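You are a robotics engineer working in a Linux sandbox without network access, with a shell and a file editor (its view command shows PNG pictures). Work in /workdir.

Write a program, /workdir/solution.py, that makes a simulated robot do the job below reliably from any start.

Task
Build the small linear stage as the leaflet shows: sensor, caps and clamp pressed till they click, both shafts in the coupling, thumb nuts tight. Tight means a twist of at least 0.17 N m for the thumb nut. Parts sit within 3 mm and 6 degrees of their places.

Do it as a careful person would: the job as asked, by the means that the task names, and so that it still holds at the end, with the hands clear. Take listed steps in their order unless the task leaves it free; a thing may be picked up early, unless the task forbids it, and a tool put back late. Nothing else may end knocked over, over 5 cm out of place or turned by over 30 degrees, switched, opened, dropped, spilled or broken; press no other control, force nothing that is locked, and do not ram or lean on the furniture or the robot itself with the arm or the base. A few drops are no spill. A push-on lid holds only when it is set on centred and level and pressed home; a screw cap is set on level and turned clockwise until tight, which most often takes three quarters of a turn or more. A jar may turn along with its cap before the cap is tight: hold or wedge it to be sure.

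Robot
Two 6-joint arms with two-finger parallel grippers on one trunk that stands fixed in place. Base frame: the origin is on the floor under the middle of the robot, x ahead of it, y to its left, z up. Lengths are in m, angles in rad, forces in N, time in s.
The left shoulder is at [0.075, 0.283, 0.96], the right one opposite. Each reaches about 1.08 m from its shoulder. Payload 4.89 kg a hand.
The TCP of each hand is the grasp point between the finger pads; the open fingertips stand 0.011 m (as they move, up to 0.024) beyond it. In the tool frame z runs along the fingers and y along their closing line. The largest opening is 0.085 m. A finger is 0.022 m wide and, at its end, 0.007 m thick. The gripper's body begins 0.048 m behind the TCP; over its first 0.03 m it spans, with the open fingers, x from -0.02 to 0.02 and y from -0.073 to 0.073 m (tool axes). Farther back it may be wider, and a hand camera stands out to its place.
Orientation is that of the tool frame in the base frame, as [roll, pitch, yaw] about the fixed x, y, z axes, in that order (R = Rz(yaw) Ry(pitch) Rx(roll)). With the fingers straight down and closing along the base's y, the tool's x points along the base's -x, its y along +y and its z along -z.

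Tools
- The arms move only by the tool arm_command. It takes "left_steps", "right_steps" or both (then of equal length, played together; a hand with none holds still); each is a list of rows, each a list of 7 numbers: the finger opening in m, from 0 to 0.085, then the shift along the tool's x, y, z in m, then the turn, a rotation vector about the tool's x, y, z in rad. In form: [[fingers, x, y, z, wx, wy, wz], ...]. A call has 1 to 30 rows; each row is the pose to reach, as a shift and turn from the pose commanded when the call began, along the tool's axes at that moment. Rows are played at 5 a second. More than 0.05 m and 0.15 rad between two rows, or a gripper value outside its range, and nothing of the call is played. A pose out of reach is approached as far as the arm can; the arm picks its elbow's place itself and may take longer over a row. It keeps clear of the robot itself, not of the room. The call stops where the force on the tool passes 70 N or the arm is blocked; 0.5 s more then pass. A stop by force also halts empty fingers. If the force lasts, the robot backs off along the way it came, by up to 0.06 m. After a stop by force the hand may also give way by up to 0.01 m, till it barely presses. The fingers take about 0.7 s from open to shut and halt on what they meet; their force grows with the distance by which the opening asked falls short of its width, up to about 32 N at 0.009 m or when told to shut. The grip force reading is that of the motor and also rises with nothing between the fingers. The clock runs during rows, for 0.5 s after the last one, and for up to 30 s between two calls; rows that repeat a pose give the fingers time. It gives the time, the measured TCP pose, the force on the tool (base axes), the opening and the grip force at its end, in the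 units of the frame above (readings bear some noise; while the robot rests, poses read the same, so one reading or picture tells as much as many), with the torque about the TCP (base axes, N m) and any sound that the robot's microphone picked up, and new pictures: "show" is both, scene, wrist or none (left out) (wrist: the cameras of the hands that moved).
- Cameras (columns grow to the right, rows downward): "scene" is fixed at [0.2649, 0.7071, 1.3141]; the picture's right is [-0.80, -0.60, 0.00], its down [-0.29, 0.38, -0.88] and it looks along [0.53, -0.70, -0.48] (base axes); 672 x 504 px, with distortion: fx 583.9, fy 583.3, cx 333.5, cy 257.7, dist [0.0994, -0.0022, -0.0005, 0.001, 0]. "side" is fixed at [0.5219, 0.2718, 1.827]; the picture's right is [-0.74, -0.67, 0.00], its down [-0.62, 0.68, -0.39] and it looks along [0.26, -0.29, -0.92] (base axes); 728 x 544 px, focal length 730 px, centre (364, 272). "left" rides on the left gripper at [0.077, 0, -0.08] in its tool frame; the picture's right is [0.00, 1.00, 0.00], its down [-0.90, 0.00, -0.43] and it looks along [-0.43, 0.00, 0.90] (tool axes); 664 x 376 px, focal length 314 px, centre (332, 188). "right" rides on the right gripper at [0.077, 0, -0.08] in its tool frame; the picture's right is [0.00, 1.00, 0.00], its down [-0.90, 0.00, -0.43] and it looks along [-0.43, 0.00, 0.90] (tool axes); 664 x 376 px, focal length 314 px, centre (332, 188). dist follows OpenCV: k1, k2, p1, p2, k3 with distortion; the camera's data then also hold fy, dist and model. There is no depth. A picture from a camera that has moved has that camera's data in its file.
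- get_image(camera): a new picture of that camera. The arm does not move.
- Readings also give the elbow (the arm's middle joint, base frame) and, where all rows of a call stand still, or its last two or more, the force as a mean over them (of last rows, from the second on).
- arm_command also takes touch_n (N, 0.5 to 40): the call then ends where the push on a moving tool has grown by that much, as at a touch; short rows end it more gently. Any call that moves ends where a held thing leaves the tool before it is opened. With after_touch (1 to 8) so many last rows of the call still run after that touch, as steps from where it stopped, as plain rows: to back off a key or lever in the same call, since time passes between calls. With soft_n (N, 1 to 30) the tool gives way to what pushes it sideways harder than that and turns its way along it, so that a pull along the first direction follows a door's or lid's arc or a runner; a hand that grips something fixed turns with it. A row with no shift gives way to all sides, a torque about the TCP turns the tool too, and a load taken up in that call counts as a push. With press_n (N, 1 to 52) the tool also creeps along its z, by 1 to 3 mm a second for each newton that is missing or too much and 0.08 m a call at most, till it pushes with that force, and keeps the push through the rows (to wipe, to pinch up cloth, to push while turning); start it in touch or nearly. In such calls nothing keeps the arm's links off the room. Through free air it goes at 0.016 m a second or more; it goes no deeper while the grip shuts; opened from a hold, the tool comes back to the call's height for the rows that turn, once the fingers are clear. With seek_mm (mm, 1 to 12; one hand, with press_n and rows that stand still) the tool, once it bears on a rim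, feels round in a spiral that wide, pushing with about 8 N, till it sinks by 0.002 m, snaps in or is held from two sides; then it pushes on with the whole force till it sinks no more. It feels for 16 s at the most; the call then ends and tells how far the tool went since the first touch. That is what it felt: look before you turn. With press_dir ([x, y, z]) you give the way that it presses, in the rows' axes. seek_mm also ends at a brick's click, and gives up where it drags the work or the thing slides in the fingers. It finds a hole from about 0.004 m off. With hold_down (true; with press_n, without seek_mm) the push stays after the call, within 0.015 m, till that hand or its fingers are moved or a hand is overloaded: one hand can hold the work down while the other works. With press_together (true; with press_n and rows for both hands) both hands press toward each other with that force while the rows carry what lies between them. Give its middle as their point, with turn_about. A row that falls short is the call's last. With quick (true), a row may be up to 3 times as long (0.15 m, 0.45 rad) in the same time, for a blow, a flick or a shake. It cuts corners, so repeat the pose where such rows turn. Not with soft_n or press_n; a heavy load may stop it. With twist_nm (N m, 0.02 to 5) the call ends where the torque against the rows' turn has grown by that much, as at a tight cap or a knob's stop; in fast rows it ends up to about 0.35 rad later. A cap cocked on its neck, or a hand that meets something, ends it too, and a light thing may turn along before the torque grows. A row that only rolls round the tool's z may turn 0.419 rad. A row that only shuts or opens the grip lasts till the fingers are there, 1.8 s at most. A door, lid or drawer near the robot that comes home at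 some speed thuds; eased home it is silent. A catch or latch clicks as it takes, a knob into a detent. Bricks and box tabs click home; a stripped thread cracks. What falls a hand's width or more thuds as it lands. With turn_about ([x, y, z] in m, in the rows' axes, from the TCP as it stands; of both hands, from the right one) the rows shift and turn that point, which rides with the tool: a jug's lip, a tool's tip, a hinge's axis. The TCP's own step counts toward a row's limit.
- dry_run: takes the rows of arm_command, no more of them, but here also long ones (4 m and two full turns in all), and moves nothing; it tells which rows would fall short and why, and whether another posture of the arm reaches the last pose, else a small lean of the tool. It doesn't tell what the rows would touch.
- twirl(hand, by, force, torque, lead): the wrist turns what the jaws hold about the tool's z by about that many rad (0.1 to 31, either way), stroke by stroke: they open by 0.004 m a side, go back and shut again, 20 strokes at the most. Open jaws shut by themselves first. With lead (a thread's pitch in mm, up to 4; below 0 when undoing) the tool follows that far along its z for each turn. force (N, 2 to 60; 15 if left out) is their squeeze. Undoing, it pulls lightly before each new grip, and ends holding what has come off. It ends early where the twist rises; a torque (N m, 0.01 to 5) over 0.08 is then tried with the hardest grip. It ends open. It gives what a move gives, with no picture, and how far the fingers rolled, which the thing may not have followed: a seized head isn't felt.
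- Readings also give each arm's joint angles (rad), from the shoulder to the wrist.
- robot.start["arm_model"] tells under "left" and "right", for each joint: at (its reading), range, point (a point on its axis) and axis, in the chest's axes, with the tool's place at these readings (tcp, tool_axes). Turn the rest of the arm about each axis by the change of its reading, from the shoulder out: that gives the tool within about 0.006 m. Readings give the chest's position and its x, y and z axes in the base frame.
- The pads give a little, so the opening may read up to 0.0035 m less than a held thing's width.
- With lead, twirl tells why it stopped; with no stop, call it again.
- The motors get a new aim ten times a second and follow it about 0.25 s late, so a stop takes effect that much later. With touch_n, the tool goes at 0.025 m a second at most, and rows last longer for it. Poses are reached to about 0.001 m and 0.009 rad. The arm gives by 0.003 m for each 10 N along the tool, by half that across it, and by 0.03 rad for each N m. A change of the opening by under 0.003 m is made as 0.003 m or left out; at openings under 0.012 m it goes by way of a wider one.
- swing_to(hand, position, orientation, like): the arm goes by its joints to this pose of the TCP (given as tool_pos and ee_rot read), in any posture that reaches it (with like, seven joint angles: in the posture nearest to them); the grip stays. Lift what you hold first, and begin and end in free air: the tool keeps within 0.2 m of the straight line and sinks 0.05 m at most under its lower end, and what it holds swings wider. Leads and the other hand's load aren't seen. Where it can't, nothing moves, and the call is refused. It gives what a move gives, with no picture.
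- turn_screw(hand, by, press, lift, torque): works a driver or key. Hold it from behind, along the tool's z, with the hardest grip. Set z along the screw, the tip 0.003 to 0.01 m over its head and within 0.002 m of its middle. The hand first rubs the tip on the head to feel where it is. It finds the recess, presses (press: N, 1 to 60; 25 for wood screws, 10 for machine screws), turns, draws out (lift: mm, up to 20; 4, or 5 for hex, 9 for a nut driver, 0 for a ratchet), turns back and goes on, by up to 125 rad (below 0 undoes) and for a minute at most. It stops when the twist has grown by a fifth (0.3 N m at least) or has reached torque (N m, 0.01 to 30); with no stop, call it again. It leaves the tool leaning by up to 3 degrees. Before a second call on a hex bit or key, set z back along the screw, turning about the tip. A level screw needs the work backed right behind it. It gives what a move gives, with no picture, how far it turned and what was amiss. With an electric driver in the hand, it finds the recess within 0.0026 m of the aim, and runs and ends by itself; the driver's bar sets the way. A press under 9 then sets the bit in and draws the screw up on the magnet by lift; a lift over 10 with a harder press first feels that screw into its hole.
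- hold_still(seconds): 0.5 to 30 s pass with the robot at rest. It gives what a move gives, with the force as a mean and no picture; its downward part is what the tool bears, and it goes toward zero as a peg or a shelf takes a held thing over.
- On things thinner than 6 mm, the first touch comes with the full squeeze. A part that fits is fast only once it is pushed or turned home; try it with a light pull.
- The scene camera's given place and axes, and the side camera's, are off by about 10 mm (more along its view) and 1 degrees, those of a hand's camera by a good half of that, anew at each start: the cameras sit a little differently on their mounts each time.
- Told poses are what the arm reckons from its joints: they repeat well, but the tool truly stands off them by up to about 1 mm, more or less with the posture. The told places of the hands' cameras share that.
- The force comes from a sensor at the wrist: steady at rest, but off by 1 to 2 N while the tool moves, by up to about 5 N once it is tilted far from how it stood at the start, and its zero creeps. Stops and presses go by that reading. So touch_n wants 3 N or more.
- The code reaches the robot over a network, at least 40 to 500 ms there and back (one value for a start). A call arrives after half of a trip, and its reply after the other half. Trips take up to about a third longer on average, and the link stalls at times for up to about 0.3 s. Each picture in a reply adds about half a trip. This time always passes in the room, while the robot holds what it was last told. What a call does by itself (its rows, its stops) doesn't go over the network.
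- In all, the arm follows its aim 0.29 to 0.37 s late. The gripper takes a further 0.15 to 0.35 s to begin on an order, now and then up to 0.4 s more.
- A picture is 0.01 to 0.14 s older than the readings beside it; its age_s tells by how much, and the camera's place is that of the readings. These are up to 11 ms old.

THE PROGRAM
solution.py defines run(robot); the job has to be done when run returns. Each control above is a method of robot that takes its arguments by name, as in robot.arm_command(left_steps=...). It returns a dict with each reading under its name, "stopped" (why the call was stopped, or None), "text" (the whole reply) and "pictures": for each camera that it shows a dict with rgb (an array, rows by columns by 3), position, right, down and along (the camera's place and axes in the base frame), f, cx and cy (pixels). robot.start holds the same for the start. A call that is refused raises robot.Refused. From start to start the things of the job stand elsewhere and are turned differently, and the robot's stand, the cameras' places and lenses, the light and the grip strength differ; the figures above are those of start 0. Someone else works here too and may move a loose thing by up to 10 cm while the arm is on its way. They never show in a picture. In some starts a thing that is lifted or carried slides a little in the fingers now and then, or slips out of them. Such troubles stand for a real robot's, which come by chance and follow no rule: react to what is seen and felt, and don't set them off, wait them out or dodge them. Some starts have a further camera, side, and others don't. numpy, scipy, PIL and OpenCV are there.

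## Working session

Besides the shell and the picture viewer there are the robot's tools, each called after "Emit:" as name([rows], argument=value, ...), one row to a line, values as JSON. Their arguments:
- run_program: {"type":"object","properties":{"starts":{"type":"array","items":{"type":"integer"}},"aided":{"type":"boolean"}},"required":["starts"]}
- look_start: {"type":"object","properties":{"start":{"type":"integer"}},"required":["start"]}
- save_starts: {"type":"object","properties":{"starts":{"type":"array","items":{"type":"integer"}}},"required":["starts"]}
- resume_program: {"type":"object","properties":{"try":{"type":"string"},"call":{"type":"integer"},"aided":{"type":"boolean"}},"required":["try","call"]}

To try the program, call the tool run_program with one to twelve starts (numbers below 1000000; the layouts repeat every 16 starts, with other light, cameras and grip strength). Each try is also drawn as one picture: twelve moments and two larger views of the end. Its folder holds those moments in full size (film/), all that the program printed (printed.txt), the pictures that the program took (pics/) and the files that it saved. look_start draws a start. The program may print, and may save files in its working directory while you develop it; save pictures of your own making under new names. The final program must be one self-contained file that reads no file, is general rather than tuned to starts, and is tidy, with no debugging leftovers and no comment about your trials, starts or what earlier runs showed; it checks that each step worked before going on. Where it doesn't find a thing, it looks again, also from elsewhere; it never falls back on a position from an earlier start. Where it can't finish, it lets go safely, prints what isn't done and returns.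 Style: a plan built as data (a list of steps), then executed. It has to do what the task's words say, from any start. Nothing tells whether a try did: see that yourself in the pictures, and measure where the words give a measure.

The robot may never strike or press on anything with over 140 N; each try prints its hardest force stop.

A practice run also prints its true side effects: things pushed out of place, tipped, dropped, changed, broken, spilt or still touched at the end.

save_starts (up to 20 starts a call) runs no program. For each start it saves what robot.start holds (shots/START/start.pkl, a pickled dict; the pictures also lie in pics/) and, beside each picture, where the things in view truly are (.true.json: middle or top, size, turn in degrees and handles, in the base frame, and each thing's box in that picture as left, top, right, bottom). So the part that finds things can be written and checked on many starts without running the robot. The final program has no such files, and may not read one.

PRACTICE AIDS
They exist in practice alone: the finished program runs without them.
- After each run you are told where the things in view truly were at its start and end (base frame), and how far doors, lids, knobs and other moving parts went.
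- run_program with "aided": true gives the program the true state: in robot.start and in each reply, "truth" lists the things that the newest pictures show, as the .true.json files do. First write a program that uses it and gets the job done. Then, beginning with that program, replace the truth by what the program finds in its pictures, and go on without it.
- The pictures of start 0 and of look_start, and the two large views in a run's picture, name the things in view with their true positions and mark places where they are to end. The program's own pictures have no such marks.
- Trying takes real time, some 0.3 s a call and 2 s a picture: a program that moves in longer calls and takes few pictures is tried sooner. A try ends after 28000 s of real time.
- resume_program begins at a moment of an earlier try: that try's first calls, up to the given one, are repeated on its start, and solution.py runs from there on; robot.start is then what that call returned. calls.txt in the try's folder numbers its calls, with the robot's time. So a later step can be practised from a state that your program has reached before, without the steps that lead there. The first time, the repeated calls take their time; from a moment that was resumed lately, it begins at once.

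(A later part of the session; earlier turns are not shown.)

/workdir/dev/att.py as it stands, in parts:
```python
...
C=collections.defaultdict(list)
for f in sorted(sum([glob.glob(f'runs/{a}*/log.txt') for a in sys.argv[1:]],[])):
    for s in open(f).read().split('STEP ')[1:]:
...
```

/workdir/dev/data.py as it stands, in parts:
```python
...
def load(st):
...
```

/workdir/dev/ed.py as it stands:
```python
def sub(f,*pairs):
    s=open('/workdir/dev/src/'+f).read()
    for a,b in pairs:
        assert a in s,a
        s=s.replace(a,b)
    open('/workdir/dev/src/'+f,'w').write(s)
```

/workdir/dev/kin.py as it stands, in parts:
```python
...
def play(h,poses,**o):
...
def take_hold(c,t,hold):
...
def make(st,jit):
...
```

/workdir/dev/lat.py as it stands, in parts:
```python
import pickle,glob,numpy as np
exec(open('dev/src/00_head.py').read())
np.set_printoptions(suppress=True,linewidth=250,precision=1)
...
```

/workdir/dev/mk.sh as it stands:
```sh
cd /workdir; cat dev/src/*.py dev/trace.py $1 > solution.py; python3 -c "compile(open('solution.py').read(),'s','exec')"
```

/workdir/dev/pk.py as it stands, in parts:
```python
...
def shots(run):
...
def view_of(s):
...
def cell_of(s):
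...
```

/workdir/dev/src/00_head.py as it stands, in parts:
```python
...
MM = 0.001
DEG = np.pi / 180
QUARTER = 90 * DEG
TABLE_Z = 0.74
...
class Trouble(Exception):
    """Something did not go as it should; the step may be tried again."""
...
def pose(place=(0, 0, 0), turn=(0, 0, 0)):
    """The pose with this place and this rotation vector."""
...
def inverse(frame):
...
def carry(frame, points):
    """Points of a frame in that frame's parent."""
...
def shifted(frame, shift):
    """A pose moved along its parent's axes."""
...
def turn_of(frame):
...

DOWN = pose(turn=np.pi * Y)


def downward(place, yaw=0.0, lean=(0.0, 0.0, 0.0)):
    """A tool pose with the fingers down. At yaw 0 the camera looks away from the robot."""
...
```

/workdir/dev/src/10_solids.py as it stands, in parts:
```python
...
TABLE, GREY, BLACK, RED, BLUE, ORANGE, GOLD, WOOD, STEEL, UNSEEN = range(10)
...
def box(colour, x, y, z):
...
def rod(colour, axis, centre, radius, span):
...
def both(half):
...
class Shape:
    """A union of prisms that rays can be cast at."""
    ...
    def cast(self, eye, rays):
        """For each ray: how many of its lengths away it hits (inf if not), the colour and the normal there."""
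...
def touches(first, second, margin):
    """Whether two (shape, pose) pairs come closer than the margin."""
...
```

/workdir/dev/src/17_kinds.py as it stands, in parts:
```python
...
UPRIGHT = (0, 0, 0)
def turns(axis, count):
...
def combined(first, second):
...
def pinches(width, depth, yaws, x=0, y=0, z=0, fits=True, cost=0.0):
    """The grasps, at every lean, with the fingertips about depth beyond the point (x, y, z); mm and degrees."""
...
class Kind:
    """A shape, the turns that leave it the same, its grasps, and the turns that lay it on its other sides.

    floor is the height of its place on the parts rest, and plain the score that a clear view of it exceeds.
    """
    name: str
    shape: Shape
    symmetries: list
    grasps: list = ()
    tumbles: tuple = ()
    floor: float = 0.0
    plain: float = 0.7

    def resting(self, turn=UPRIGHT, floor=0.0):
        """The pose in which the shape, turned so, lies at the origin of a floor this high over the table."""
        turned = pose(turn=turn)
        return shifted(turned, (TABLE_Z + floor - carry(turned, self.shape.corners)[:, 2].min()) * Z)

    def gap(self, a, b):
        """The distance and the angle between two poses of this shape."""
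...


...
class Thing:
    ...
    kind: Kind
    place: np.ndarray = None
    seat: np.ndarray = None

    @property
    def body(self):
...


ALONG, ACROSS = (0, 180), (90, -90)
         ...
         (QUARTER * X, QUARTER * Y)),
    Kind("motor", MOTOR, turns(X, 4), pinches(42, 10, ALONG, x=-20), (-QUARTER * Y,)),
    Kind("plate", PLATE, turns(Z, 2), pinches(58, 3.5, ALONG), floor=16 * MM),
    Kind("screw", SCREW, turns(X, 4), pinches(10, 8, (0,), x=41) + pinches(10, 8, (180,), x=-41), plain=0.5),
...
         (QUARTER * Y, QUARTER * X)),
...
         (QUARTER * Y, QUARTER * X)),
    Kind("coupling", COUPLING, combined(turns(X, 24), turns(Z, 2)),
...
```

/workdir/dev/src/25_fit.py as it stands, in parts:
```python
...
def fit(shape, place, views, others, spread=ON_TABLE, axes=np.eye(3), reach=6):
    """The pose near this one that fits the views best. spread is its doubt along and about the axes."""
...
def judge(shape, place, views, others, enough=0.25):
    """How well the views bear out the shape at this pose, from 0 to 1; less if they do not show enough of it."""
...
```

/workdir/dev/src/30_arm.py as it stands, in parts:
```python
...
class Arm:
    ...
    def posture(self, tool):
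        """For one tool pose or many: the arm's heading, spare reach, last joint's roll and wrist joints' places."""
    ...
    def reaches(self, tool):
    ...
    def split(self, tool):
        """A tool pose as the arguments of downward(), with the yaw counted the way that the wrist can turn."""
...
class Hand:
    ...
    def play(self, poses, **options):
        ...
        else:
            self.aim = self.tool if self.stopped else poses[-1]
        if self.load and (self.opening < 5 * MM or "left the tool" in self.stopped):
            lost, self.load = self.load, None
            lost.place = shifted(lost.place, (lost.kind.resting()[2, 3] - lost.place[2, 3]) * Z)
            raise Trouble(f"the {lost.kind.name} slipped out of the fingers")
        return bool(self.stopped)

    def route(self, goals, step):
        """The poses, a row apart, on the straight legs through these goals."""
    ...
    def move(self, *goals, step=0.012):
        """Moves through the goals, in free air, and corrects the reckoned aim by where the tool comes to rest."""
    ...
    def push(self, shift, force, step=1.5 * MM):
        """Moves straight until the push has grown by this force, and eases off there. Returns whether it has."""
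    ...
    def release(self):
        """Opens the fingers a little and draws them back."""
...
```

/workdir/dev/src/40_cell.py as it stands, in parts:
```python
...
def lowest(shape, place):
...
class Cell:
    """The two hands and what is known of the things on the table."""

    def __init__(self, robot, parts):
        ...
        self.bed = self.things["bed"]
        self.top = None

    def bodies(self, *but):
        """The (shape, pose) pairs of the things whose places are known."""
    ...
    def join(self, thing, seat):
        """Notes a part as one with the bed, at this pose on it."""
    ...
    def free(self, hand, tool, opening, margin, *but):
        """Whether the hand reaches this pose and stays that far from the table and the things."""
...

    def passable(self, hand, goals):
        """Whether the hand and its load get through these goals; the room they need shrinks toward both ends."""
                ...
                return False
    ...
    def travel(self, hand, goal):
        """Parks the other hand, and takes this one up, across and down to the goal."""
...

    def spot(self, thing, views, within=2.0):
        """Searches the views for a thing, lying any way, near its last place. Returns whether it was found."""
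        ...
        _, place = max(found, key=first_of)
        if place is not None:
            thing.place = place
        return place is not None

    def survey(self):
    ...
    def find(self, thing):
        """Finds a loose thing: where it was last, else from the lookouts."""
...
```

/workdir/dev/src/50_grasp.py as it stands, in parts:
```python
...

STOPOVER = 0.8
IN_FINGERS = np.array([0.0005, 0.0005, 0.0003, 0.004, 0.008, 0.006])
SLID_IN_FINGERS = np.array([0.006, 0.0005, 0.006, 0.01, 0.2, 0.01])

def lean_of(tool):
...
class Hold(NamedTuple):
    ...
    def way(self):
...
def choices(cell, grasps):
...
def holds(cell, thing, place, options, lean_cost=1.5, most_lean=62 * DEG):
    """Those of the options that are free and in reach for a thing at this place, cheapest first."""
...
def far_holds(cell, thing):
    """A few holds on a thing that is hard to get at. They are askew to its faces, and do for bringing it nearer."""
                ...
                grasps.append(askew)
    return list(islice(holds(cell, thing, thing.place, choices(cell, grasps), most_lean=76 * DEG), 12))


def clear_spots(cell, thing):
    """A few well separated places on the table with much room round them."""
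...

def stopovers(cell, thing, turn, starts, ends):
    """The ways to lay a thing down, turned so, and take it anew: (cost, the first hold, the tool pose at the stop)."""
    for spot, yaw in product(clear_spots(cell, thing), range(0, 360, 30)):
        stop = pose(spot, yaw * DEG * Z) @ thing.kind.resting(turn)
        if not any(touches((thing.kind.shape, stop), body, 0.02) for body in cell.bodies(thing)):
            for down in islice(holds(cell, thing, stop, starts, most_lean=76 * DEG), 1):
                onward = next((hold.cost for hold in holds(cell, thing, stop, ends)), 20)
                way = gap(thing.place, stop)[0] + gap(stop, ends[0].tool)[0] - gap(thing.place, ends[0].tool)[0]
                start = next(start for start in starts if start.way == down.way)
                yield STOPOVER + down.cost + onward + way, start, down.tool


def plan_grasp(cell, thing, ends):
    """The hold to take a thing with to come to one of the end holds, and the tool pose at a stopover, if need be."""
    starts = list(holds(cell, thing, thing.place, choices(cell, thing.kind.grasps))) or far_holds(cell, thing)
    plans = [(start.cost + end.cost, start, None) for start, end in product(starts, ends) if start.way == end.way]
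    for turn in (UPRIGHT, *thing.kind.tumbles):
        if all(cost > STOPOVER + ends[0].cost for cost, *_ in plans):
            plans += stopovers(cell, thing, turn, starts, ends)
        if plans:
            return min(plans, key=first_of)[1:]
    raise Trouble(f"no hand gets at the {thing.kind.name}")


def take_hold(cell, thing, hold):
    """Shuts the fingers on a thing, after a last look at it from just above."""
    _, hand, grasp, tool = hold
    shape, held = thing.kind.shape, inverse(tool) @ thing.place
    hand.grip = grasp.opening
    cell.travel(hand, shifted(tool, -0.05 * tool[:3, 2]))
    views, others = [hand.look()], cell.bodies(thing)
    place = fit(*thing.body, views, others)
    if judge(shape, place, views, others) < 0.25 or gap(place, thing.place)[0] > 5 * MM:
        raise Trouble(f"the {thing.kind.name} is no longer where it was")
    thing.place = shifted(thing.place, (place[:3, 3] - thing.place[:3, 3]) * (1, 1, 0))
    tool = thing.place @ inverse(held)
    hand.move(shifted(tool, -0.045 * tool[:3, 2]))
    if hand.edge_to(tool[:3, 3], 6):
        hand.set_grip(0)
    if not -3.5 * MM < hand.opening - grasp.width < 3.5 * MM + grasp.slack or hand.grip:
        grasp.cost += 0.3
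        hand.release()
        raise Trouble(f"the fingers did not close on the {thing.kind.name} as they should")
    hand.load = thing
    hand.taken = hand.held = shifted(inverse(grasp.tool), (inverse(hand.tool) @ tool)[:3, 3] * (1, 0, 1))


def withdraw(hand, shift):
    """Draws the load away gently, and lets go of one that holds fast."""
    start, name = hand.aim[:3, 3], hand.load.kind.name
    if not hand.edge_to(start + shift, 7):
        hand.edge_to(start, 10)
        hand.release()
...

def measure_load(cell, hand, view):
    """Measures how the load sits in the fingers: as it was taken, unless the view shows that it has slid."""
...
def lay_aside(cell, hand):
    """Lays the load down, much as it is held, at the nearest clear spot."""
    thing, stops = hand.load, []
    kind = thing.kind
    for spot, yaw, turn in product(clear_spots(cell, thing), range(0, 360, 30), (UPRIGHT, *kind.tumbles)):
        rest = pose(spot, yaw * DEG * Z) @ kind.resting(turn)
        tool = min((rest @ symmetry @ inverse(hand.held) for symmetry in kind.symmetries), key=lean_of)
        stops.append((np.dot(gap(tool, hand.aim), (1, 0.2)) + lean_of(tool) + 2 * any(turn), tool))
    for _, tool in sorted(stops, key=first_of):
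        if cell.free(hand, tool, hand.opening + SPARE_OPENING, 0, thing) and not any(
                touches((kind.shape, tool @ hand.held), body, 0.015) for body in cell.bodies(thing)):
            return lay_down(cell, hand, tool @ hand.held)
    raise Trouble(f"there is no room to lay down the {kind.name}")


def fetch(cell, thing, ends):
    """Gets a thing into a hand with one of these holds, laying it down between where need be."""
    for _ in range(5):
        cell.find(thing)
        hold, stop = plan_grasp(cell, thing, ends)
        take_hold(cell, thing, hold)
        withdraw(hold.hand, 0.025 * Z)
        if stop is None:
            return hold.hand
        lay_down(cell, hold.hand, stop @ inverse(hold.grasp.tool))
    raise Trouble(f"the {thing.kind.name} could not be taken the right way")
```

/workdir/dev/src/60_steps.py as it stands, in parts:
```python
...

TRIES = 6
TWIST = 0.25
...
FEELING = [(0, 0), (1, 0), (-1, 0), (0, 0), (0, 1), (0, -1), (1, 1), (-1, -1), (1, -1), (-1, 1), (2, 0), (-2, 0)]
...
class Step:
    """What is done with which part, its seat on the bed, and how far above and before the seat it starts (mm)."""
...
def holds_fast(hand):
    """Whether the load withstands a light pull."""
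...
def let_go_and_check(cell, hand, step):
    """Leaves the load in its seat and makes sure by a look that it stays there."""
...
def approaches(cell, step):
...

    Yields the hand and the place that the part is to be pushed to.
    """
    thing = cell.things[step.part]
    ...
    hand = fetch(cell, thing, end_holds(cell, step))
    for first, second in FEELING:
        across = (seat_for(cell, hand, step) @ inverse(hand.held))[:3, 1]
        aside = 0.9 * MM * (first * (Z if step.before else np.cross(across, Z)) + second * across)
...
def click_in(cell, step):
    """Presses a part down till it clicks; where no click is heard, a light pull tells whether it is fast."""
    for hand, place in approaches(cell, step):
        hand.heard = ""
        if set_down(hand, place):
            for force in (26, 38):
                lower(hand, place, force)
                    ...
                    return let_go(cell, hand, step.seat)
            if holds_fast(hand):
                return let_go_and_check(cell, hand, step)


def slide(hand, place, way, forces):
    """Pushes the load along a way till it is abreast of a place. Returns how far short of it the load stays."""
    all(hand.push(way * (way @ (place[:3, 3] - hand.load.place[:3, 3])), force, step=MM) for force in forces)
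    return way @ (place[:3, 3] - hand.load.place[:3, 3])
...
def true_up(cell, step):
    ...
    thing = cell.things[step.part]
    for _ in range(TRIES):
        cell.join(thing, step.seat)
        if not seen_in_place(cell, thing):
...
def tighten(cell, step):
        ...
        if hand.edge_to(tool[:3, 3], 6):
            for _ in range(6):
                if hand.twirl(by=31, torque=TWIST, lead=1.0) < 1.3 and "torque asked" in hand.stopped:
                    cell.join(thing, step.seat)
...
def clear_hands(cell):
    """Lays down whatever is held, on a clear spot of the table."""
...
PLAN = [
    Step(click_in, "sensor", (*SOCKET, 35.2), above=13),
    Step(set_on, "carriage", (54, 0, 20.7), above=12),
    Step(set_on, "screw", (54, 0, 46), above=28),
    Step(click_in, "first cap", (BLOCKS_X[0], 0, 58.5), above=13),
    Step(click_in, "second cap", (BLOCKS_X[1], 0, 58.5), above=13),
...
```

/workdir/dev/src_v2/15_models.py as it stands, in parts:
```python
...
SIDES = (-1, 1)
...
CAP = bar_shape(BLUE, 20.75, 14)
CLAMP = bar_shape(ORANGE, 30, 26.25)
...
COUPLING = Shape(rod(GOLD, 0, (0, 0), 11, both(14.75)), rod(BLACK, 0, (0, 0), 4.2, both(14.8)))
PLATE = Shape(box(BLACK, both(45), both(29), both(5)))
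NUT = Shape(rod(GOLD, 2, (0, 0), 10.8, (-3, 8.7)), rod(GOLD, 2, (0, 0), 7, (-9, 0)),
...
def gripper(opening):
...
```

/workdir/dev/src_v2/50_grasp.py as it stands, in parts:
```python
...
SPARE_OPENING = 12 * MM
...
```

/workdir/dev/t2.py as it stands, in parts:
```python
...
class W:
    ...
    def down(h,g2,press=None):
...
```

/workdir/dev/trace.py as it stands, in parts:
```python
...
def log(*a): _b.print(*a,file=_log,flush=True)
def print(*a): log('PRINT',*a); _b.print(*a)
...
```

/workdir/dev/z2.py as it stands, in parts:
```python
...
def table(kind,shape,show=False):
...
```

```bash
cd /workdir && cat > dev/att2.py <<'EOF'
# att2.py 'step name' RUN... : where each attempt came to rest
import sys,glob,re
for f in sorted(sum([glob.glob(f'runs/{a}*/log.txt') for a in sys.argv[2:]],[])):
    for s in open(f).read().split('STEP ')[1:]:
        if not re.search(sys.argv[1],s.split(' call')[0]): continue
        s=s[s.rfind('   grasp '):]; g=re.match(r'   grasp (\w)\w+ w (\S+) cost \S+ lean (\d+) roll (\S+)',s)
        if not g: continue
        out=[]
        for a in s.split("'touch_n': 4}")[1:]:
            at=re.findall(r'at \[([^]]*)\]\[([^]]*)\]',a)
            if at: out.append('('+','.join(at[0][0].split())+'>'+at[-1][0].split()[2]+')')
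        if len(out)>1: print(f.split('/')[1][1:].replace('_start',':'),*g.groups(),*out)
EOF
python3 dev/att2.py 'click_in sensor' 014 015; python3 dev/att2.py 'click_in.*(cap|clamp)|set_on' 014 015
```

```text
14:36 r 0.012 0 75 (121.3,-26.8,43.6>43.4) (120.,-27.1,44.4>44.) (122.1,-27.,38.3>37.)
14:41 r 0.012 0 75 (121.1,-26.9,44.1>43.8) (120.4,-26.3,44.5>44.4) (121.8,-26.5,43.5>43.4) (121.7,-27.3,43.8>43.6) (120.9,-27.9,44.2>44.3) (121.4,-26.5,43.3>43.2) (120.2,-27.6,44.6>43.8) (121.8,-26.,44.>43.8) (120.5,-26.1,44.4>44.4) (121.7,-27.5,42.8>36.8)
14:45 r 0.014 0 73 (121.1,-26.9,41.8>41.7) (120.9,-27.1,41.8>42.1) (120.5,-28.,42.8>36.1)
14:47 r 0.012 0 -10 (121.,-26.9,42.1>42.1) (120.3,-26.8,43.4>43.1) (121.7,-26.7,42.>36.3)
15:54 r 0.014 0 90 (120.6,-27.2,42.5>42.) (120.8,-26.1,42.9>42.5) (120.9,-27.8,42.4>36.3)
15:56 r 0.014 0 66 (120.7,-26.6,42.4>42.2) (120.9,-25.8,42.8>42.4) (121.4,-27.6,42.2>35.8)
14:42 r 0.016 15 41 (158.9,0.9,68.3>68.2) (158.7,1.1,68.1>68.1) (159.1,-0.9,60.3>58.9)
14:42 r 0.016 0 38 (-111.2,0.6,85.4>84.8) (-111.2,1.5,85.2>85.2) (-111.2,-0.7,77.5>76.3)
14:44 r 0.016 0 8 (-111.6,-0.2,85.9>84.7) (-111.6,1.5,85.2>85.2) (-110.9,-0.2,84.4>77.)
15:49 l 0.058 0 22 (53.8,-0.,78.3>78.3) (54.7,-0.1,78.2>78.2) (53.2,-0.2,78.5>78.5) (54.2,-0.,78.8>78.8) (53.8,0.7,78.8>78.8) (54.3,-0.7,78.5>78.5) (54.8,0.8,79.1>79.1) (53.4,-0.9,78.8>78.8) (54.9,-0.7,78.9>78.9) (53.2,0.7,78.8>78.8) (56.1,0.4,79.2>79.2) (52.3,-0.,79.2>79.2) (-2.8,-118.6,5.2>5.2)
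15:53 r 0.016 23 56 (-36.8,-0.1,58.8>57.3) (-36.8,-0.3,63.5>63.5) (-36.9,-0.9,65.9>54.6) (-36.6,-1.4,58.6>65.9) (-36.8,0.6,59.4>58.4) (-36.7,0.2,63.9>63.9) (-5.,39.4,30.6>30.6)
15:57 l 0.016 15 11 (-111.3,0.1,84.1>83.8) (-111.6,1.4,84.4>84.4) (-111.4,-0.9,84.3>84.2) (-111.8,-0.3,84.4>84.4) (-112.8,0.3,84.2>84.2) (-110.1,0.1,76.7>75.4)
15:59 r 0.016 0 -47 (159.,0.6,67.7>67.7) (159.3,1.,67.6>67.6) (158.8,-0.6,60.1>59.)
```

```bash
cd /workdir && export OMP_NUM_THREADS=1 && cat > dev/bias.py <<'EOF'
import sys,glob,re; A=sys.argv[1:]; sys.argv=['x']
exec(open('dev/pk.py').read())
R={}
for f in sorted(sum([glob.glob(f'runs/{a}*/log.txt') for a in A],[])):
    S=shots(f.split('/')[1])
    for s in open(f).read().split('STEP ')[1:]:
        h=s.split(' call')[0]
        if not h.startswith('click_in') or 'snap' not in s: continue
        s=s[s.rfind('   grasp '):s.rfind('snap')+200]; step=next(p for p in PLAN if p.part==h[9:])
        pics=re.findall(r'load pic (\d+)',s)
        if not pics: continue
        sh=S[int(pics[-1])]; T=inverse(sh['things']['bed'][0])@sh['tool']; ty=T[:3,1]; tx=np.cross(ty,-Z)
        at=[np.array(a.split(),float)-step.place for a in re.findall(r'at \[([^]]*)\]',s)]
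        R.setdefault(h.split()[-1],[]).append((at[-1]@tx,at[-1]@ty,at[-1][0],at[-1][1],at[-1][2],at[0]@tx,at[0]@ty,s.count("'touch_n': 4}")))
for k,v in R.items():
    v=np.array(v); print(k,len(v),'final tx ty x y z | first tx ty n',v.mean(0).round(2),v.std(0).round(2))
print(np.array(R['sensor']).round(1))
EOF
python3 dev/bias.py 014 015
```

```text
sensor 23 final tx ty x y z | first tx ty n [ 0.08 -0.02  0.1   0.02  0.49  0.01 -0.03  1.83] [0.57 0.33 0.5  0.42 0.65 0.33 0.26 1.93]
cap 40 final tx ty x y z | first tx ty n [ 0.14 -0.03  0.03 -0.15  0.12 -0.08 -0.03  1.1 ] [0.29 0.18 0.18 0.29 0.46 0.3  0.27 0.44]
clamp 17 final tx ty x y z | first tx ty n [-0.1  -0.43  0.44  0.04  0.37 -0.16 -0.09  1.53] [0.36 0.38 0.37 0.37 0.5  0.36 0.37 1.29]
[[-0.1 -0.1  0.1  0.1  1.1 -0.   0.2  1. ]
 [-0.  -0.1  0.1  0.   0.7  0.4 -0.2  1. ]
 [ 1.2 -0.1  1.2  0.1  1.8  0.3 -0.2  3. ]
 [-0.4 -0.   0.  -0.4 -0.2  0.  -0.2  1. ]
 [-0.6  0.1 -0.1  0.6 -0.4 -0.7  0.1  1. ]
 [ 1.3  1.   1.3 -1.   1.6  0.1 -0.1 10. ]
 [ 1.1  0.  -1.1  0.   1.1  0.5 -0.6  1. ]
 [-0.4 -0.2  0.2  0.4  0.6 -0.   0.2  1. ]
 [ 0.8  0.5 -0.5 -0.8  0.9 -0.1 -0.1  3. ]
 [-0.   0.2 -0.2  0.   0.2  0.4 -0.1  1. ]
 [ 0.5 -0.2  0.5  0.2  1.1  0.  -0.1  3. ]
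 [-0.5 -0.6  0.6  0.5 -0.1 -0.2 -0.5  1. ]
 [-0.5  0.2 -0.2  0.5 -0.8 -0.5  0.1  1. ]
 [-0.6 -0.2  0.2  0.6  0.2 -0.1  0.1  1. ]
 [-0.2 -0.2  0.2  0.2  0.5 -0.5  0.1  1. ]
 [-0.2 -0.1  0.1  0.2 -0.5 -0.1  0.1  1. ]
 [-0.1 -0.3 -0.3 -0.1  0.3  0.2 -0.3  1. ]
 [ 0.4 -0.4  0.4 -0.4  1.1  0.2  0.4  3. ]
 [-0.4 -0.4  0.4  0.4  0.  -0.1 -0.4  1. ]
 [ 0.4  0.   0.  -0.4  0.6 -0.4  0.3  3. ]
 [-0.2  0.   0.   0.2  0.6  0.   0.   1. ]
 [-0.1 -0.   0.   0.1  0.1  0.2  0.2  1. ]
 [ 0.5  0.5 -0.5 -0.5  0.8  0.7  0.4  1. ]]
```

```bash
cd /workdir && export OMP_NUM_THREADS=1 && cp -r dev/src dev/src_015 && cat > /tmp/e.py <<'EOF'
exec(open('dev/ed.py').read())
sub('00_head.py',('''DOWN = pose(turn=np.pi * Y)
''','''DOWN = pose(turn=np.pi * Y)
SIDEWAYS = [carry(pose(turn=angle * DEG * Z), -X) for angle in sorted(range(-150, 181, 30), key=abs)]
'''))
sub('15_models.py',('PLATE = Shape(box(BLACK, both(45), both(29), both(5)))','PLATE = Shape(box(BLACK, both(45), both(29), both(5)), *[rod(STEEL, 2, (s * 18, s * 20), 3.3, both(5.05)) for s in SIDES])'))
sub('17_kinds.py',('''    floor is the height of its place on the parts rest, and plain the score that a clear view of it exceeds.
''','''    floor is the height of its place on the parts rest, and plain the score that a clear view of it exceeds.
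    A two-faced part looks much the same upside down, but fits only the right way up.
'''),('''    plain: float = 0.7
''','''    plain: float = 0.7
    two_faced: bool = False
'''),('''    seat: np.ndarray = None
''','''    seat: np.ndarray = None
    fell: bool = False
'''),
('pinches(58, 3.5, ALONG), floor=16 * MM)','''pinches(58, 3.5, ALONG) + pinches(58, -1, ALONG, fits=False, cost=0.3),
         (QUARTER * Y, 2 * QUARTER * Y), floor=16 * MM, two_faced=True)'''),
('''Kind("clamp", CLAMP, combined(turns(Z, 2), turns(Y, 2)), pinches(16, 5, ACROSS) + pinches(60, 0, ALONG, fits=False),
         (QUARTER * Y, QUARTER * X))''','''Kind("clamp", CLAMP, turns(Z, 2), pinches(16, 5, ACROSS) + pinches(60, 0, ALONG, fits=False, cost=0.3),
         (QUARTER * Y, QUARTER * X, 2 * QUARTER * Y), two_faced=True)'''),
('''Kind("cap", CAP, combined(turns(Z, 2), turns(Y, 2)), pinches(16, 5, ACROSS) + pinches(42, 0, ALONG, fits=False),
         (QUARTER * Y, QUARTER * X))''','''Kind("cap", CAP, turns(Z, 2), pinches(16, 5, ACROSS) + pinches(42, 0, ALONG, fits=False, cost=0.3),
         (QUARTER * Y, QUARTER * X, 2 * QUARTER * Y), two_faced=True)'''),
('pinches(42, 10, ALONG, x=-20), (-QUARTER * Y,))','''pinches(42, 10, ALONG, x=-20) + pinches(42, -1, ALONG, fits=False, cost=0.5),
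         (-QUARTER * Y,))'''))
sub('30_arm.py',('''            lost.place = shifted(lost.place, (lost.kind.resting()[2, 3] - lost.place[2, 3]) * Z)
''','''            lost.place, lost.fell = shifted(lost.place, (lost.kind.resting()[2, 3] - lost.place[2, 3]) * Z), True
'''),('self.aim = self.tool if self.stopped else poses[-1]','self.aim = self.tool if self.stopped or "press_n" in options else poses[-1]'))
sub('40_cell.py',('''    """The two hands and what is known of the things on the table."""
''','''    """The two hands and what is known of the things on the table. misses are tool poses at which a grasp failed."""
'''),('''        self.top = None
''','''        self.top, self.misses = None, []
'''),
('''        if place is not None:
            thing.place = place
        return place is not None
''','''        if place is not None:
            self.sighted(thing, place, views)
        return place is not None
'''),
('''                    thing.place = place
                    return True
''','''                    self.sighted(thing, place, views)
                    return True
'''),
('''    def spot(self''','''    def sighted(self, thing, place, views):
        """Notes where the views show a thing. It keeps its way up, unless it has fallen and they show otherwise."""
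        def merit(way):
            kept = way[:3, 2] @ (Z if thing.place is None else thing.place[:3, 2])
            return 0.012 * kept + thing.fell * judge(thing.kind.shape, way, views, self.bodies(thing))

        thing.place = max((place, place @ DOWN), key=merit) if thing.kind.two_faced else place

    def spot(self'''),
('''    def passable(self''','''    def bumps(self, thing, shifts):
        """How often a thing would be inside others, looked at every few mm of these shifts, one after another."""
        place, count = thing.place, 0
        for shift in shifts:
            parts = int(np.linalg.norm(shift) / (4 * MM))
            for _ in range(parts):
                place = shifted(place, shift / parts)
                count += any(touches((thing.kind.shape, place), body, -1.5 * MM) for body in self.bodies(thing))
        return count

    def passable(self'''))
sub('50_grasp.py',('''    return list(islice(holds(cell, thing, thing.place, choices(cell, grasps), most_lean=76 * DEG), 12))
''','''    return holds(cell, thing, thing.place, choices(cell, grasps), most_lean=76 * DEG)


def start_holds(cell, thing):
    """The holds on a thing where it lies, leaving out those that are much like one that has failed."""
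    def fresh(hold):
        return not any(gap(hold.tool, miss)[0] < 8 * MM and abs(np.diag(miss[:3, :3].T @ hold.tool[:3, :3])).min() > 0.93
                       for miss in cell.misses)

    return (list(filter(fresh, holds(cell, thing, thing.place, choices(cell, thing.kind.grasps))))
            or list(islice(filter(fresh, far_holds(cell, thing)), 12)))
'''),
('''def plan_grasp(cell, thing, ends):
    """The hold to take a thing with to come to one of the end holds, and the tool pose at a stopover, if need be."""
    starts = list(holds(cell, thing, thing.place, choices(cell, thing.kind.grasps))) or far_holds(cell, thing)
''','''def plan_grasp(cell, thing, ends):
    """The hold to take a thing with to come to one of the end holds, and the tool pose at a stopover, if need be."""
    starts = start_holds(cell, thing)
'''),
('''            return min(plans, key=first_of)[1:]
    raise Trouble(f"no hand gets at the {thing.kind.name}")
''','''            return min(plans, key=first_of)[1:]
    return None, None


def fingertip_poses(cell, thing):
    """The (hand, tool pose) pairs at which the shut fingertips would bear on a thing's top, the steepest first."""
    shape, place = thing.body
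    eye = carry(place, (shape.low + shape.high) / 2) + 0.2 * Z
    top = eye - Z * min(shape.cast(carry(inverse(place), eye), -place[2:3, :3])[0][0], 0.2)
    for lean, yaw, hand in product(range(0, 76, 15), (0, 30, -30, 60, -60, 90, -90, 135, -135), cell.hands):
        tool = downward((0, 0, 0), yaw * DEG, -lean * DEG * Y)
        corners = carry(tool, gripper(0).corners)
        yield hand, shifted(tool, top - corners[corners[:, 2] < corners[:, 2].min() + 0.3 * MM].mean(0))


def drag_clear(cell, thing):
    """Drags a thing that no grasp gets at toward a place where one does, with the fingertips pressed on its top."""
    options = choices(cell, thing.kind.grasps)
    for shift in (length * way for length in (0.025, 0.05, 0.1, 0.16) for way in SIDEWAYS):
        if cell.bumps(thing, [shift]) or not any(holds(cell, thing, shifted(thing.place, 0.7 * shift), options)):
            continue
        for hand, tool in fingertip_poses(cell, thing):
            if all(cell.free(hand, shifted(tool, way), 0, MM, thing) for way in (0.012 * Z, 0, shift / 2, shift)):
                hand.grip = 0
                cell.travel(hand, shifted(tool, 0.012 * Z))
                hand.push(-0.018 * Z, 4)
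                hand.play(hand.route([shifted(hand.aim, shift)], np.linalg.norm(shift) / 24), press_n=4,
                          press_dir=(-hand.aim[2, :3]).tolist())
                thing.place = shifted(thing.place, shift)
                return hand.move(shifted(hand.aim, 0.012 * Z))
    raise Trouble(f"no hand gets at the {thing.kind.name}")
'''),
('''        grasp.cost += 0.3
''','''        cell.misses.append(tool)
'''),
('''def measure_load(''','''def lift(cell, hand):
    """Lifts the load, after drawing it out from under whatever lies over it."""
    ways = [[0.025 * Z]] + [[length * way + 0.5 * MM * Z, 0.025 * Z] for length in (0.012, 0.024) for way in SIDEWAYS]
    ways = ways if cell.bumps(hand.load, ways[0]) else ways[:1]
    for shift in min(ways, key=lambda way: cell.bumps(hand.load, way)):
        withdraw(hand, shift)


def measure_load('''),
('''    for spot, yaw, turn in product(clear_spots(cell, thing), range(0, 360, 30), (UPRIGHT, *kind.tumbles)):
''','''    rests = (UPRIGHT, *kind.tumbles, turn_of(thing.place))
    for spot, yaw, turn in product(clear_spots(cell, thing), range(0, 360, 30), rests):
'''),
('''        stops.append((np.dot(gap(tool, hand.aim), (1, 0.2)) + lean_of(tool) + 2 * any(turn), tool))
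''','''        drop = max(TABLE_Z + 0.1 * MM - lowest(gripper(hand.opening), tool), 0)
        cost = np.dot(gap(tool, hand.aim), (1, 0.2)) + lean_of(tool) + 200 * drop + any(turn) + (turn is rests[-1])
        stops.append((cost, shifted(tool, drop * Z)))
'''),
('''    """Gets a thing into a hand with one of these holds, laying it down between where need be."""
    for _ in range(5):
        cell.find(thing)
        hold, stop = plan_grasp(cell, thing, ends)
        take_hold(cell, thing, hold)
        withdraw(hold.hand, 0.025 * Z)
        if stop is None:
            return hold.hand
''','''    """Grips a thing with one of these holds, first dragging it or laying it down elsewhere where need be."""
    for _ in range(7):
        cell.find(thing)
        hold, stop = plan_grasp(cell, thing, ends)
        if hold is None:
            drag_clear(cell, thing)
            continue
        take_hold(cell, thing, hold)
        if stop is None:
            return hold.hand
        lift(cell, hold.hand)
'''))
sub('60_steps.py',('TRIES = 6','TRIES = 10'),
('''    for _ in range(TRIES):
        cell.join''','''    for _ in range(6):
        cell.join'''),
('''    for first, second in FEELING:
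''','''    if np.less(thing.kind.gap(thing.place, cell.bed.place @ step.seat), (7.5 * MM, 8 * DEG)).all():
        yield hand, cell.bed.place @ step.seat
    lift(cell, hand)
    for first, second in FEELING:
'''),
('''    Yields the hand and the place that the part is to be pushed to.
''','''    Yields the hand and the place that the part is to be pushed to. A part that has fallen into its place
    is first tried where it lies.
'''),
('''    """Presses a part down till it clicks; where no click is heard, a light pull tells whether it is fast."""
''','''    """Presses a part down till it clicks; where no click is heard, a light pull tells whether it is fast.

    A two-faced part that has fallen, and goes down without becoming fast, is taken to be upside down.
    """
'''),
('''            if holds_fast(hand):
                return let_go_and_check(cell, hand, step)
''','''            if holds_fast(hand):
                return let_go_and_check(cell, hand, step)
            if hand.load.fell and hand.load.kind.two_faced:
                hand.taken, hand.held = hand.taken @ DOWN, hand.held @ DOWN
                withdraw(hand, 0.01 * Z)
                raise Trouble(f"the {step.part} does not click this way up")
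'''))
EOF
python3 /tmp/e.py && sed -i 's/^_wrap(None,.plan_grasp.,lambda r,\*a:log/_wrap(None,"drag_clear",lambda r,c,t:log("   DRAGGED",_p(t.place)),lambda c,t:log("   DRAG",t.kind.name,_p(t.place)))\n_wrap(None,"withdraw",None,lambda h,s:abs(s[:2]).max()>.005 and log("   withdraw",s*1000))\n_wrap(None,"plan_grasp",lambda r,*a:r[0] and log/' dev/trace.py && (timeout 500 python3 dev/tum.py 3 > /tmp/t3.txt 2>&1 & timeout 560 python3 dev/kin.py 40 50 .1 q > /tmp/t13.txt 2>&1; wait); cat /tmp/t3.txt /tmp/t13.txt
```

```text
[90.  0.  0.] sensR45* sensR0 5
[ 0. 90.  0.] sensR0 sensR45* sensR0 5
[180.   0.   0.] sensR45* sensR30* sensR0 6
[90.  0.  0.] carrR45 carrR0 4
[ 0. 90.  0.] carrL45 carrL0 4
[ 0. 90.  0.] capR30* capL0 2
[90.  0.  0.] capR45 capL0 3
[  0. 180.   0.] capR30* capR60* capL0 3
[ 0. 90.  0.] coupL45 coupL0 5
[ -0. -90.  -0.] motoL60 motoL0 2
[ 0. 90.  0.] clamR15* clamR0* clamR0* clamR0* clamR0* clamR0* clamR0* !!the clamp could not be taken the right way 5
[90.  0.  0.] clamR15 clamR45 clamL0 3
[  0. 180.   0.] clamR15 clamR60 clamL0 3
[ 0. 90.  0.] platL0 platL60 platL0 3
[  0. 180.   0.] platL30* platR45 platL0 3
[ 0. 90.  0.] nutR30 nutR0 1
[  0. 180.   0.] nutR30* nutR30 nutR0 2
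46 [ 796. -160.] -83 
   !!slide_on coupling [1058.   19.  751.]: no hand gets at the coupling
    {'rows': 1434} 15 s
```

```bash
cd /workdir && export OMP_NUM_THREADS=1 && cat > /tmp/e.py <<'EOF'
exec(open('dev/ed.py').read())
sub('50_grasp.py',('''    for turn in (UPRIGHT, *thing.kind.tumbles):
        if all(cost > STOPOVER + ends[0].cost for cost, *_ in plans):
            plans += stopovers(cell, thing, turn, starts, ends)
        if plans:
            return min(plans, key=first_of)[1:]
    return None, None
''','''    if all(cost > STOPOVER + ends[0].cost for cost, *_ in plans):
        plans += stopovers(cell, thing, UPRIGHT, starts, ends)
    if starts and not plans:
        righting = {hold.way: hold._replace(cost=hold.grasp.cost) for stop in islice(stops(cell, thing, UPRIGHT), 6)
                    for hold in holds(cell, thing, stop, choices(cell, thing.kind.grasps), most_lean=FLAT)}
        for turn in thing.kind.tumbles if righting else ():
            plans += stopovers(cell, thing, turn, starts, list(righting.values()))
    return min(plans, key=first_of, default=(0, None, None))[1:]
'''),
('''def stopovers(cell, thing, turn, starts, ends):
    """The ways to lay a thing down, turned so, and take it anew: (cost, the first hold, the tool pose at the stop)."""
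    for spot, yaw in product(clear_spots(cell, thing), range(0, 360, 30)):
        stop = pose(spot, yaw * DEG * Z) @ thing.kind.resting(turn)
        if not any(touches((thing.kind.shape, stop), body, 0.02) for body in cell.bodies(thing)):
            for down in islice(holds(cell, thing, stop, starts, most_lean=76 * DEG), 1):
                onward = next((hold.cost for hold in holds(cell, thing, stop, ends)), 20)
                way = gap(thing.place, stop)[0] + gap(stop, ends[0].tool)[0] - gap(thing.place, ends[0].tool)[0]
                start = next(start for start in starts if start.way == down.way)
                yield STOPOVER + down.cost + onward + way, start, down.tool
''','''def stops(cell, thing, turn):
    """The poses at which a thing, turned so, can lie on a clear spot."""
    for spot, yaw in product(clear_spots(cell, thing), range(0, 360, 30)):
        stop = pose(spot, yaw * DEG * Z) @ thing.kind.resting(turn)
        if not any(touches((thing.kind.shape, stop), body, 0.02) for body in cell.bodies(thing)):
            yield stop


def stopovers(cell, thing, turn, starts, ends):
    """The ways to lay a thing down, turned so, and take it anew: (cost, the first hold, the tool pose at the stop)."""
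    for stop in stops(cell, thing, turn):
        for down in islice(holds(cell, thing, stop, starts, most_lean=FLAT), 1):
            onward = next((hold.cost for hold in holds(cell, thing, stop, ends)), 20)
            way = gap(thing.place, stop)[0] + gap(stop, ends[0].tool)[0] - gap(thing.place, ends[0].tool)[0]
            start = next(start for start in starts if start.way == down.way)
            yield STOPOVER + down.cost + onward + way, start, down.tool
'''),('most_lean=76 * DEG','most_lean=FLAT'),('STOPOVER = 0.8\n','STOPOVER = 0.8\nFLAT = 76 * DEG\n'),
('''    thing, stops = hand.load, []
    kind = thing.kind
    rests = (UPRIGHT, *kind.tumbles, turn_of(thing.place))
    for spot, yaw, turn in product(clear_spots(cell, thing), range(0, 360, 30), rests):
        rest = pose(spot, yaw * DEG * Z) @ kind.resting(turn)
        tool = min((rest @ symmetry @ inverse(hand.held) for symmetry in kind.symmetries), key=lean_of)
        drop = max(TABLE_Z + 0.1 * MM - lowest(gripper(hand.opening), tool), 0)
        cost = np.dot(gap(tool, hand.aim), (1, 0.2)) + lean_of(tool) + 200 * drop + any(turn) + (turn is rests[-1])
        stops.append((cost, shifted(tool, drop * Z)))
    for _, tool in sorted(stops, key=first_of):
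        if cell.free(hand, tool, hand.opening + SPARE_OPENING, 0, thing) and not any(
                touches((kind.shape, tool @ hand.held), body, 0.015) for body in cell.bodies(thing)):
''','''    thing, kind, options = hand.load, hand.load.kind, []
    for cost, turn in ((0, UPRIGHT), *[(1, tumble) for tumble in kind.tumbles], (2, turn_of(thing.place))):
        for stop in stops(cell, thing, turn):
            tool = min((stop @ symmetry @ inverse(hand.held) for symmetry in kind.symmetries), key=lean_of)
            drop = max(TABLE_Z + 0.1 * MM - lowest(gripper(hand.opening), tool), 0)
            options.append((cost + np.dot(gap(tool, hand.aim), (1, 0.2)) + lean_of(tool) + 200 * drop, shifted(tool, drop * Z)))
    for _, tool in sorted(options, key=first_of):
        if cell.free(hand, tool, hand.opening + SPARE_OPENING, 0, thing):
'''))
EOF
python3 /tmp/e.py; cat > /tmp/d6.py <<'EOF'
import sys; sys.argv=['x']
exec(open('dev/kin.py').read())
c=make(46,.1); t=c.things['coupling']
for n,x in c.things.items(): print(n,(x.place[:3,3]*1000).round(),round(turn_of(x.place)[2]/DEG),end='; ')
print()
for h,tool in fingertip_poses(c,t):
    if h.arm.reaches(tool): print(h.name,round(lean_of(tool)/DEG),round(h.arm.split(tool)[3]/DEG),round(h.arm.posture(tool)[1]*1000),c.free(h,tool,0,MM,t),[n for n,x in c.things.items() if x is not t and touches((gripper(0),tool),x.body,MM)])
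print(c.bumps(t,[-.05*X]))
EOF
(timeout 500 python3 dev/tum.py 3 > /tmp/t3.txt 2>&1 & python3 /tmp/d6.py; timeout 500 python3 dev/tum.py 13 > /tmp/t13.txt; wait); paste /tmp/t3.txt /tmp/t13.txt
```

```text
bed [ 796. -160.  740.] -83; leaflet [1086. -230.  740.] -86; rest [986. 126. 740.] -68; sensor [ 914. -287.  755.] -28; carriage [ 915. -499.  740.] 151; screw [ 709. -244.  751.] -95; first cap [ 769. -591.  748.] 35; second cap [ 889. -362.  748.] 98; coupling [1058.   19.  751.] -63; motor [ 631. -312.  761.] 112; clamp [799. 201. 748.] -33; plate [969. 168. 761.] -68; first nut [1068. -482.  749.] -28; second nut [ 698. -436.  749.] 141; 
1
[90.  0.  0.] sensR45* sensR0 5	[90.  0.  0.] sensR45* sensR0 4
[ 0. 90.  0.] sensR0 sensR45* sensR0 9	[ 0. 90.  0.] sensR45* sensR0 4
[180.   0.   0.] sensR45* sensR30* sensR0 10	[180.   0.   0.] sensR45* sensR30* sensR0 12
[90.  0.  0.] carrR45 carrR0 4	[90.  0.  0.] carrR15 carrR0 3
[ 0. 90.  0.] carrL45 carrL0 5	[ 0. 90.  0.] carrR45 carrR0 3
[ 0. 90.  0.] capR30* capL0 2	[ 0. 90.  0.] capR30* capR0 2
[90.  0.  0.] capR45 capL0 3	[90.  0.  0.] capR45 capR0 2
[  0. 180.   0.] capR45 capL45 capR0 7	[  0. 180.   0.] capR45 capL45 capL0 7
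[ 0. 90.  0.] coupL45 coupL0 6	[ 0. 90.  0.] coupL45 coupL0 5
[ -0. -90.  -0.] motoL60 motoL0 3	[ -0. -90.  -0.] motoL60 motoL0 3
[ 0. 90.  0.] clamR15* clamR30* clamL0 5	[ 0. 90.  0.] clamL15* clamR60* clamL0 6
[90.  0.  0.] clamR15 clamR45 clamL0 5	[90.  0.  0.] clamL15 clamL45 clamL0 5
[  0. 180.   0.] clamR15 clamL45 clamL0 5	[  0. 180.   0.] clamL15* clamL30* clamR60* clamL0 10
[ 0. 90.  0.] platL0 platR45 platL0 6	[ 0. 90.  0.] platL0 platR45 platR0 6
[  0. 180.   0.] platL30* platR45 platL0 5	[  0. 180.   0.] platL30* platR45 platR0 6
[ 0. 90.  0.] nutR30 nutR0 1	[ 0. 90.  0.] nutR30 nutR0 1
[  0. 180.   0.] nutR30* nutL30 nutR0 4	[  0. 180.   0.] nutR30* nutR30 nutR0 5
```

```bash
cd /workdir && export OMP_NUM_THREADS=1 && cat > /tmp/p2.py <<'EOF'
import sys,re,glob; sys.argv=['x']
exec(open('dev/pk.py').read())
for f in sorted(glob.glob('runs/01[45]*/log.txt')):
    L=open(f).read(); m=re.findall(r'inspect plate True .* pic (\d+) .* tilt (\d+)',L)
    if not m: continue
    S=shots(f.split('/')[1]); out=[]
    for i,tilt in m[:5]:
        s=S[int(i)]; c=cell_of(s); v=view_of(s); t=c.things['plate']; o=c.bodies(t)
        p=S[min(int(i)+1,len(S)-1)]['things']['plate'][0]
        p=fit(PLATE,p,[v],o); out.append(f"{tilt}:{judge(PLATE,p,[v],o):.2f}/{judge(PLATE,p@DOWN,[v],o):.2f}")
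    print(f[6:16],*out)
EOF
python3 /tmp/p2.py
```

```text
14_start32 0:0.89/0.80 0:0.91/0.78 0:0.93/0.79
14_start34 0:0.89/0.80 0:0.93/0.81
14_start36 0:0.93/0.81 0:0.91/0.82
14_start37 0:0.92/0.81
14_start42 0:0.91/0.80 0:0.94/0.80
14_start44 0:0.93/0.80 0:0.93/0.81 0:0.94/0.81 0:0.95/0.83
14_start45 0:0.95/0.83 0:0.95/0.82
14_start46 0:0.92/0.80 0:0.94/0.81
14_start47 0:0.93/0.84
15_start48 0:0.93/0.81 0:0.95/0.82
15_start49 0:0.93/0.84 17:0.87/0.77 14:0.85/0.77 180:0.81/0.91 180:0.82/0.94
15_start51 0:0.91/0.79
15_start54 0:0.91/0.78 0:0.98/0.85
15_start56 0:0.93/0.81 0:0.96/0.83
15_start57 0:0.94/0.85 0:0.98/0.86 0:0.96/0.86 0:0.96/0.84 0:0.96/0.85
15_start58 0:0.91/0.78 0:0.93/0.80
15_start59 0:0.91/0.78 0:0.95/0.81
```

```bash
cd /workdir && cat > /tmp/x1.py <<'EOF'

def _dragtest(c,s):
    t=c.things[s.part]; c.find(t)
    if s.part in('plate','coupling'):
        h=fetch(c,t,start_holds(c,t)); lift(c,h); lay_aside(c,h); c.find(t)
    p=t.place; drag_clear(c,t); q=t.place; c.find(t); log('RESULT',s.part,'want',(q-p)[:3,3]*1000,'got',(t.place-p)[:3,3]*1000,'turn',t.kind.gap(p,t.place)[1]/DEG)
def _bedtest(c,s):
    b=c.bed; c.find(b); st=list(holds(c,b,b.place,choices(c,b.kind.grasps)))
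    for w in SIDEWAYS:
        if not c.bumps(b,[.075*w]):
            e=next(holds(c,b,shifted(b.place,.065*w),st),None)
            if e:
                take_hold(c,b,e._replace(tool=b.place@e.grasp.tool)); e.hand.move(e.tool,step=3*MM); e.hand.release(); return c.find(b)
_parts=[s.part for s in PLAN]; _init=Cell.__init__
Cell.__init__=lambda c,r,p:_init(c,r,_parts)
PLAN=[Step(_dragtest,n,(0,0,0)) for n in ('plate','screw','motor','carriage','first cap','clamp','first nut','coupling','sensor')]+[Step(_bedtest,'plate',(0,0,0))]
def see_through(c,s):
    try: s.action(c,s)
    except Trouble: clear_hands(c)
EOF
sh dev/mk.sh /tmp/x1.py
```

```text
(no output)
```

Emit:
run_program(starts=[60,61], aided=true)

```text
start 60: the program ran to its end; ended at 402 s after 153 calls; force stops 0; side effects: none; picture: runs/016_start60/film.png
truly, at the start (base frame, m): stage bed middle [0.865, -0.152, 0.778], turned -89.0 degrees; small carriage middle [0.897, -0.443, 0.767], turned -171.0 degrees; lead screw middle [0.762, -0.144, 0.751], turned -106.0 degrees; shaft coupling middle [0.902, 0.242, 0.757], turned 171.0 degrees; stepper motor middle [0.721, 0.235, 0.761], turned -80.0 degrees; stage plate middle [0.911, 0.339, 0.761], turned -107.0 degrees; limit sensor middle [0.665, 0.022, 0.755], turned 175.0 degrees; bearing cap middle [0.951, -0.118, 0.748], turned 102.0 degrees; bearing cap middle [0.74, -0.304, 0.748], turned 33.0 degrees; motor clamp middle [0.875, 0.108, 0.748], turned -31.0 degrees; thumb nut middle [0.681, -0.285, 0.749], turned -2.0 degrees; thumb nut middle [0.942, -0.513, 0.749], turned 61.0 degrees; parts rest middle [0.898, 0.296, 0.748], turned -107.0 degrees
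truly, at the end (base frame, m): stage bed middle [0.832, -0.208, 0.778], turned -89.0 degrees; small carriage middle [0.872, -0.442, 0.767], turned -169.0 degrees; lead screw middle [0.737, -0.144, 0.751], turned -106.0 degrees; shaft coupling middle [0.866, 0.075, 0.751], turned -30.0 degrees; stepper motor middle [0.718, 0.235, 0.761], turned -81.0 degrees; stage plate middle [0.715, 0.39, 0.745], turned -120.0 degrees; limit sensor middle [0.64, 0.022, 0.755], turned 175.0 degrees; bearing cap middle [0.926, -0.119, 0.748], turned 102.0 degrees; bearing cap middle [0.74, -0.304, 0.748], turned 33.0 degrees; motor clamp middle [0.851, 0.108, 0.748], turned -31.0 degrees; thumb nut middle [0.656, -0.285, 0.749], turned -2.0 degrees; thumb nut middle [0.942, -0.513, 0.749], turned 61.0 degrees
The linear stage is built.

start 61: the program ran to its end; ended at 453 s after 156 calls; force stops 0; side effects: none; picture: runs/016_start61/film.png
truly, at the start (base frame, m): stage bed middle [0.836, -0.019, 0.778], turned -90.0 degrees; small carriage middle [0.885, -0.487, 0.767], turned -26.0 degrees; lead screw middle [0.7, -0.036, 0.751], turned 90.0 degrees; shaft coupling middle [0.835, 0.274, 0.757], turned -175.0 degrees; stepper motor middle [0.711, 0.335, 0.761], turned 95.0 degrees; stage plate middle [0.819, 0.37, 0.761], turned -93.0 degrees; limit sensor middle [0.642, -0.275, 0.755], turned 167.0 degrees; bearing cap middle [0.952, -0.316, 0.748], turned 44.0 degrees; bearing cap middle [0.812, -0.253, 0.748], turned -161.0 degrees; motor clamp middle [0.928, 0.059, 0.748], turned -35.0 degrees; thumb nut middle [0.762, -0.139, 0.749], turned 43.0 degrees; thumb nut middle [0.679, -0.234, 0.749], turned -151.0 degrees; parts rest middle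 [0.817, 0.325, 0.748], turned -93.0 degrees
truly, at the end (base frame, m): stage bed middle [0.836, 0.045, 0.778], turned -90.0 degrees; small carriage middle [0.861, -0.487, 0.767], turned -26.0 degrees; lead screw middle [0.676, -0.036, 0.751], turned 90.0 degrees; shaft coupling middle [0.737, 0.095, 0.751], turned -169.0 degrees; stepper motor middle [0.707, 0.335, 0.761], turned 95.0 degrees; stage plate middle [0.654, 0.46, 0.745], turned -90.0 degrees; limit sensor middle [0.616, -0.274, 0.755], turned 167.0 degrees; bearing cap middle [0.952, -0.316, 0.748], turned 44.0 degrees; bearing cap middle [0.787, -0.253, 0.748], turned -161.0 degrees; motor clamp middle [0.904, 0.058, 0.748], turned -35.0 degrees; thumb nut middle [0.762, -0.139, 0.749], turned 43.0 degrees; thumb nut middle [0.655, -0.234, 0.749], turned -151.0 degrees; parts rest middle [0.817, 0.325, 0.748], turned -93.0 degrees
The linear stage is built.
```

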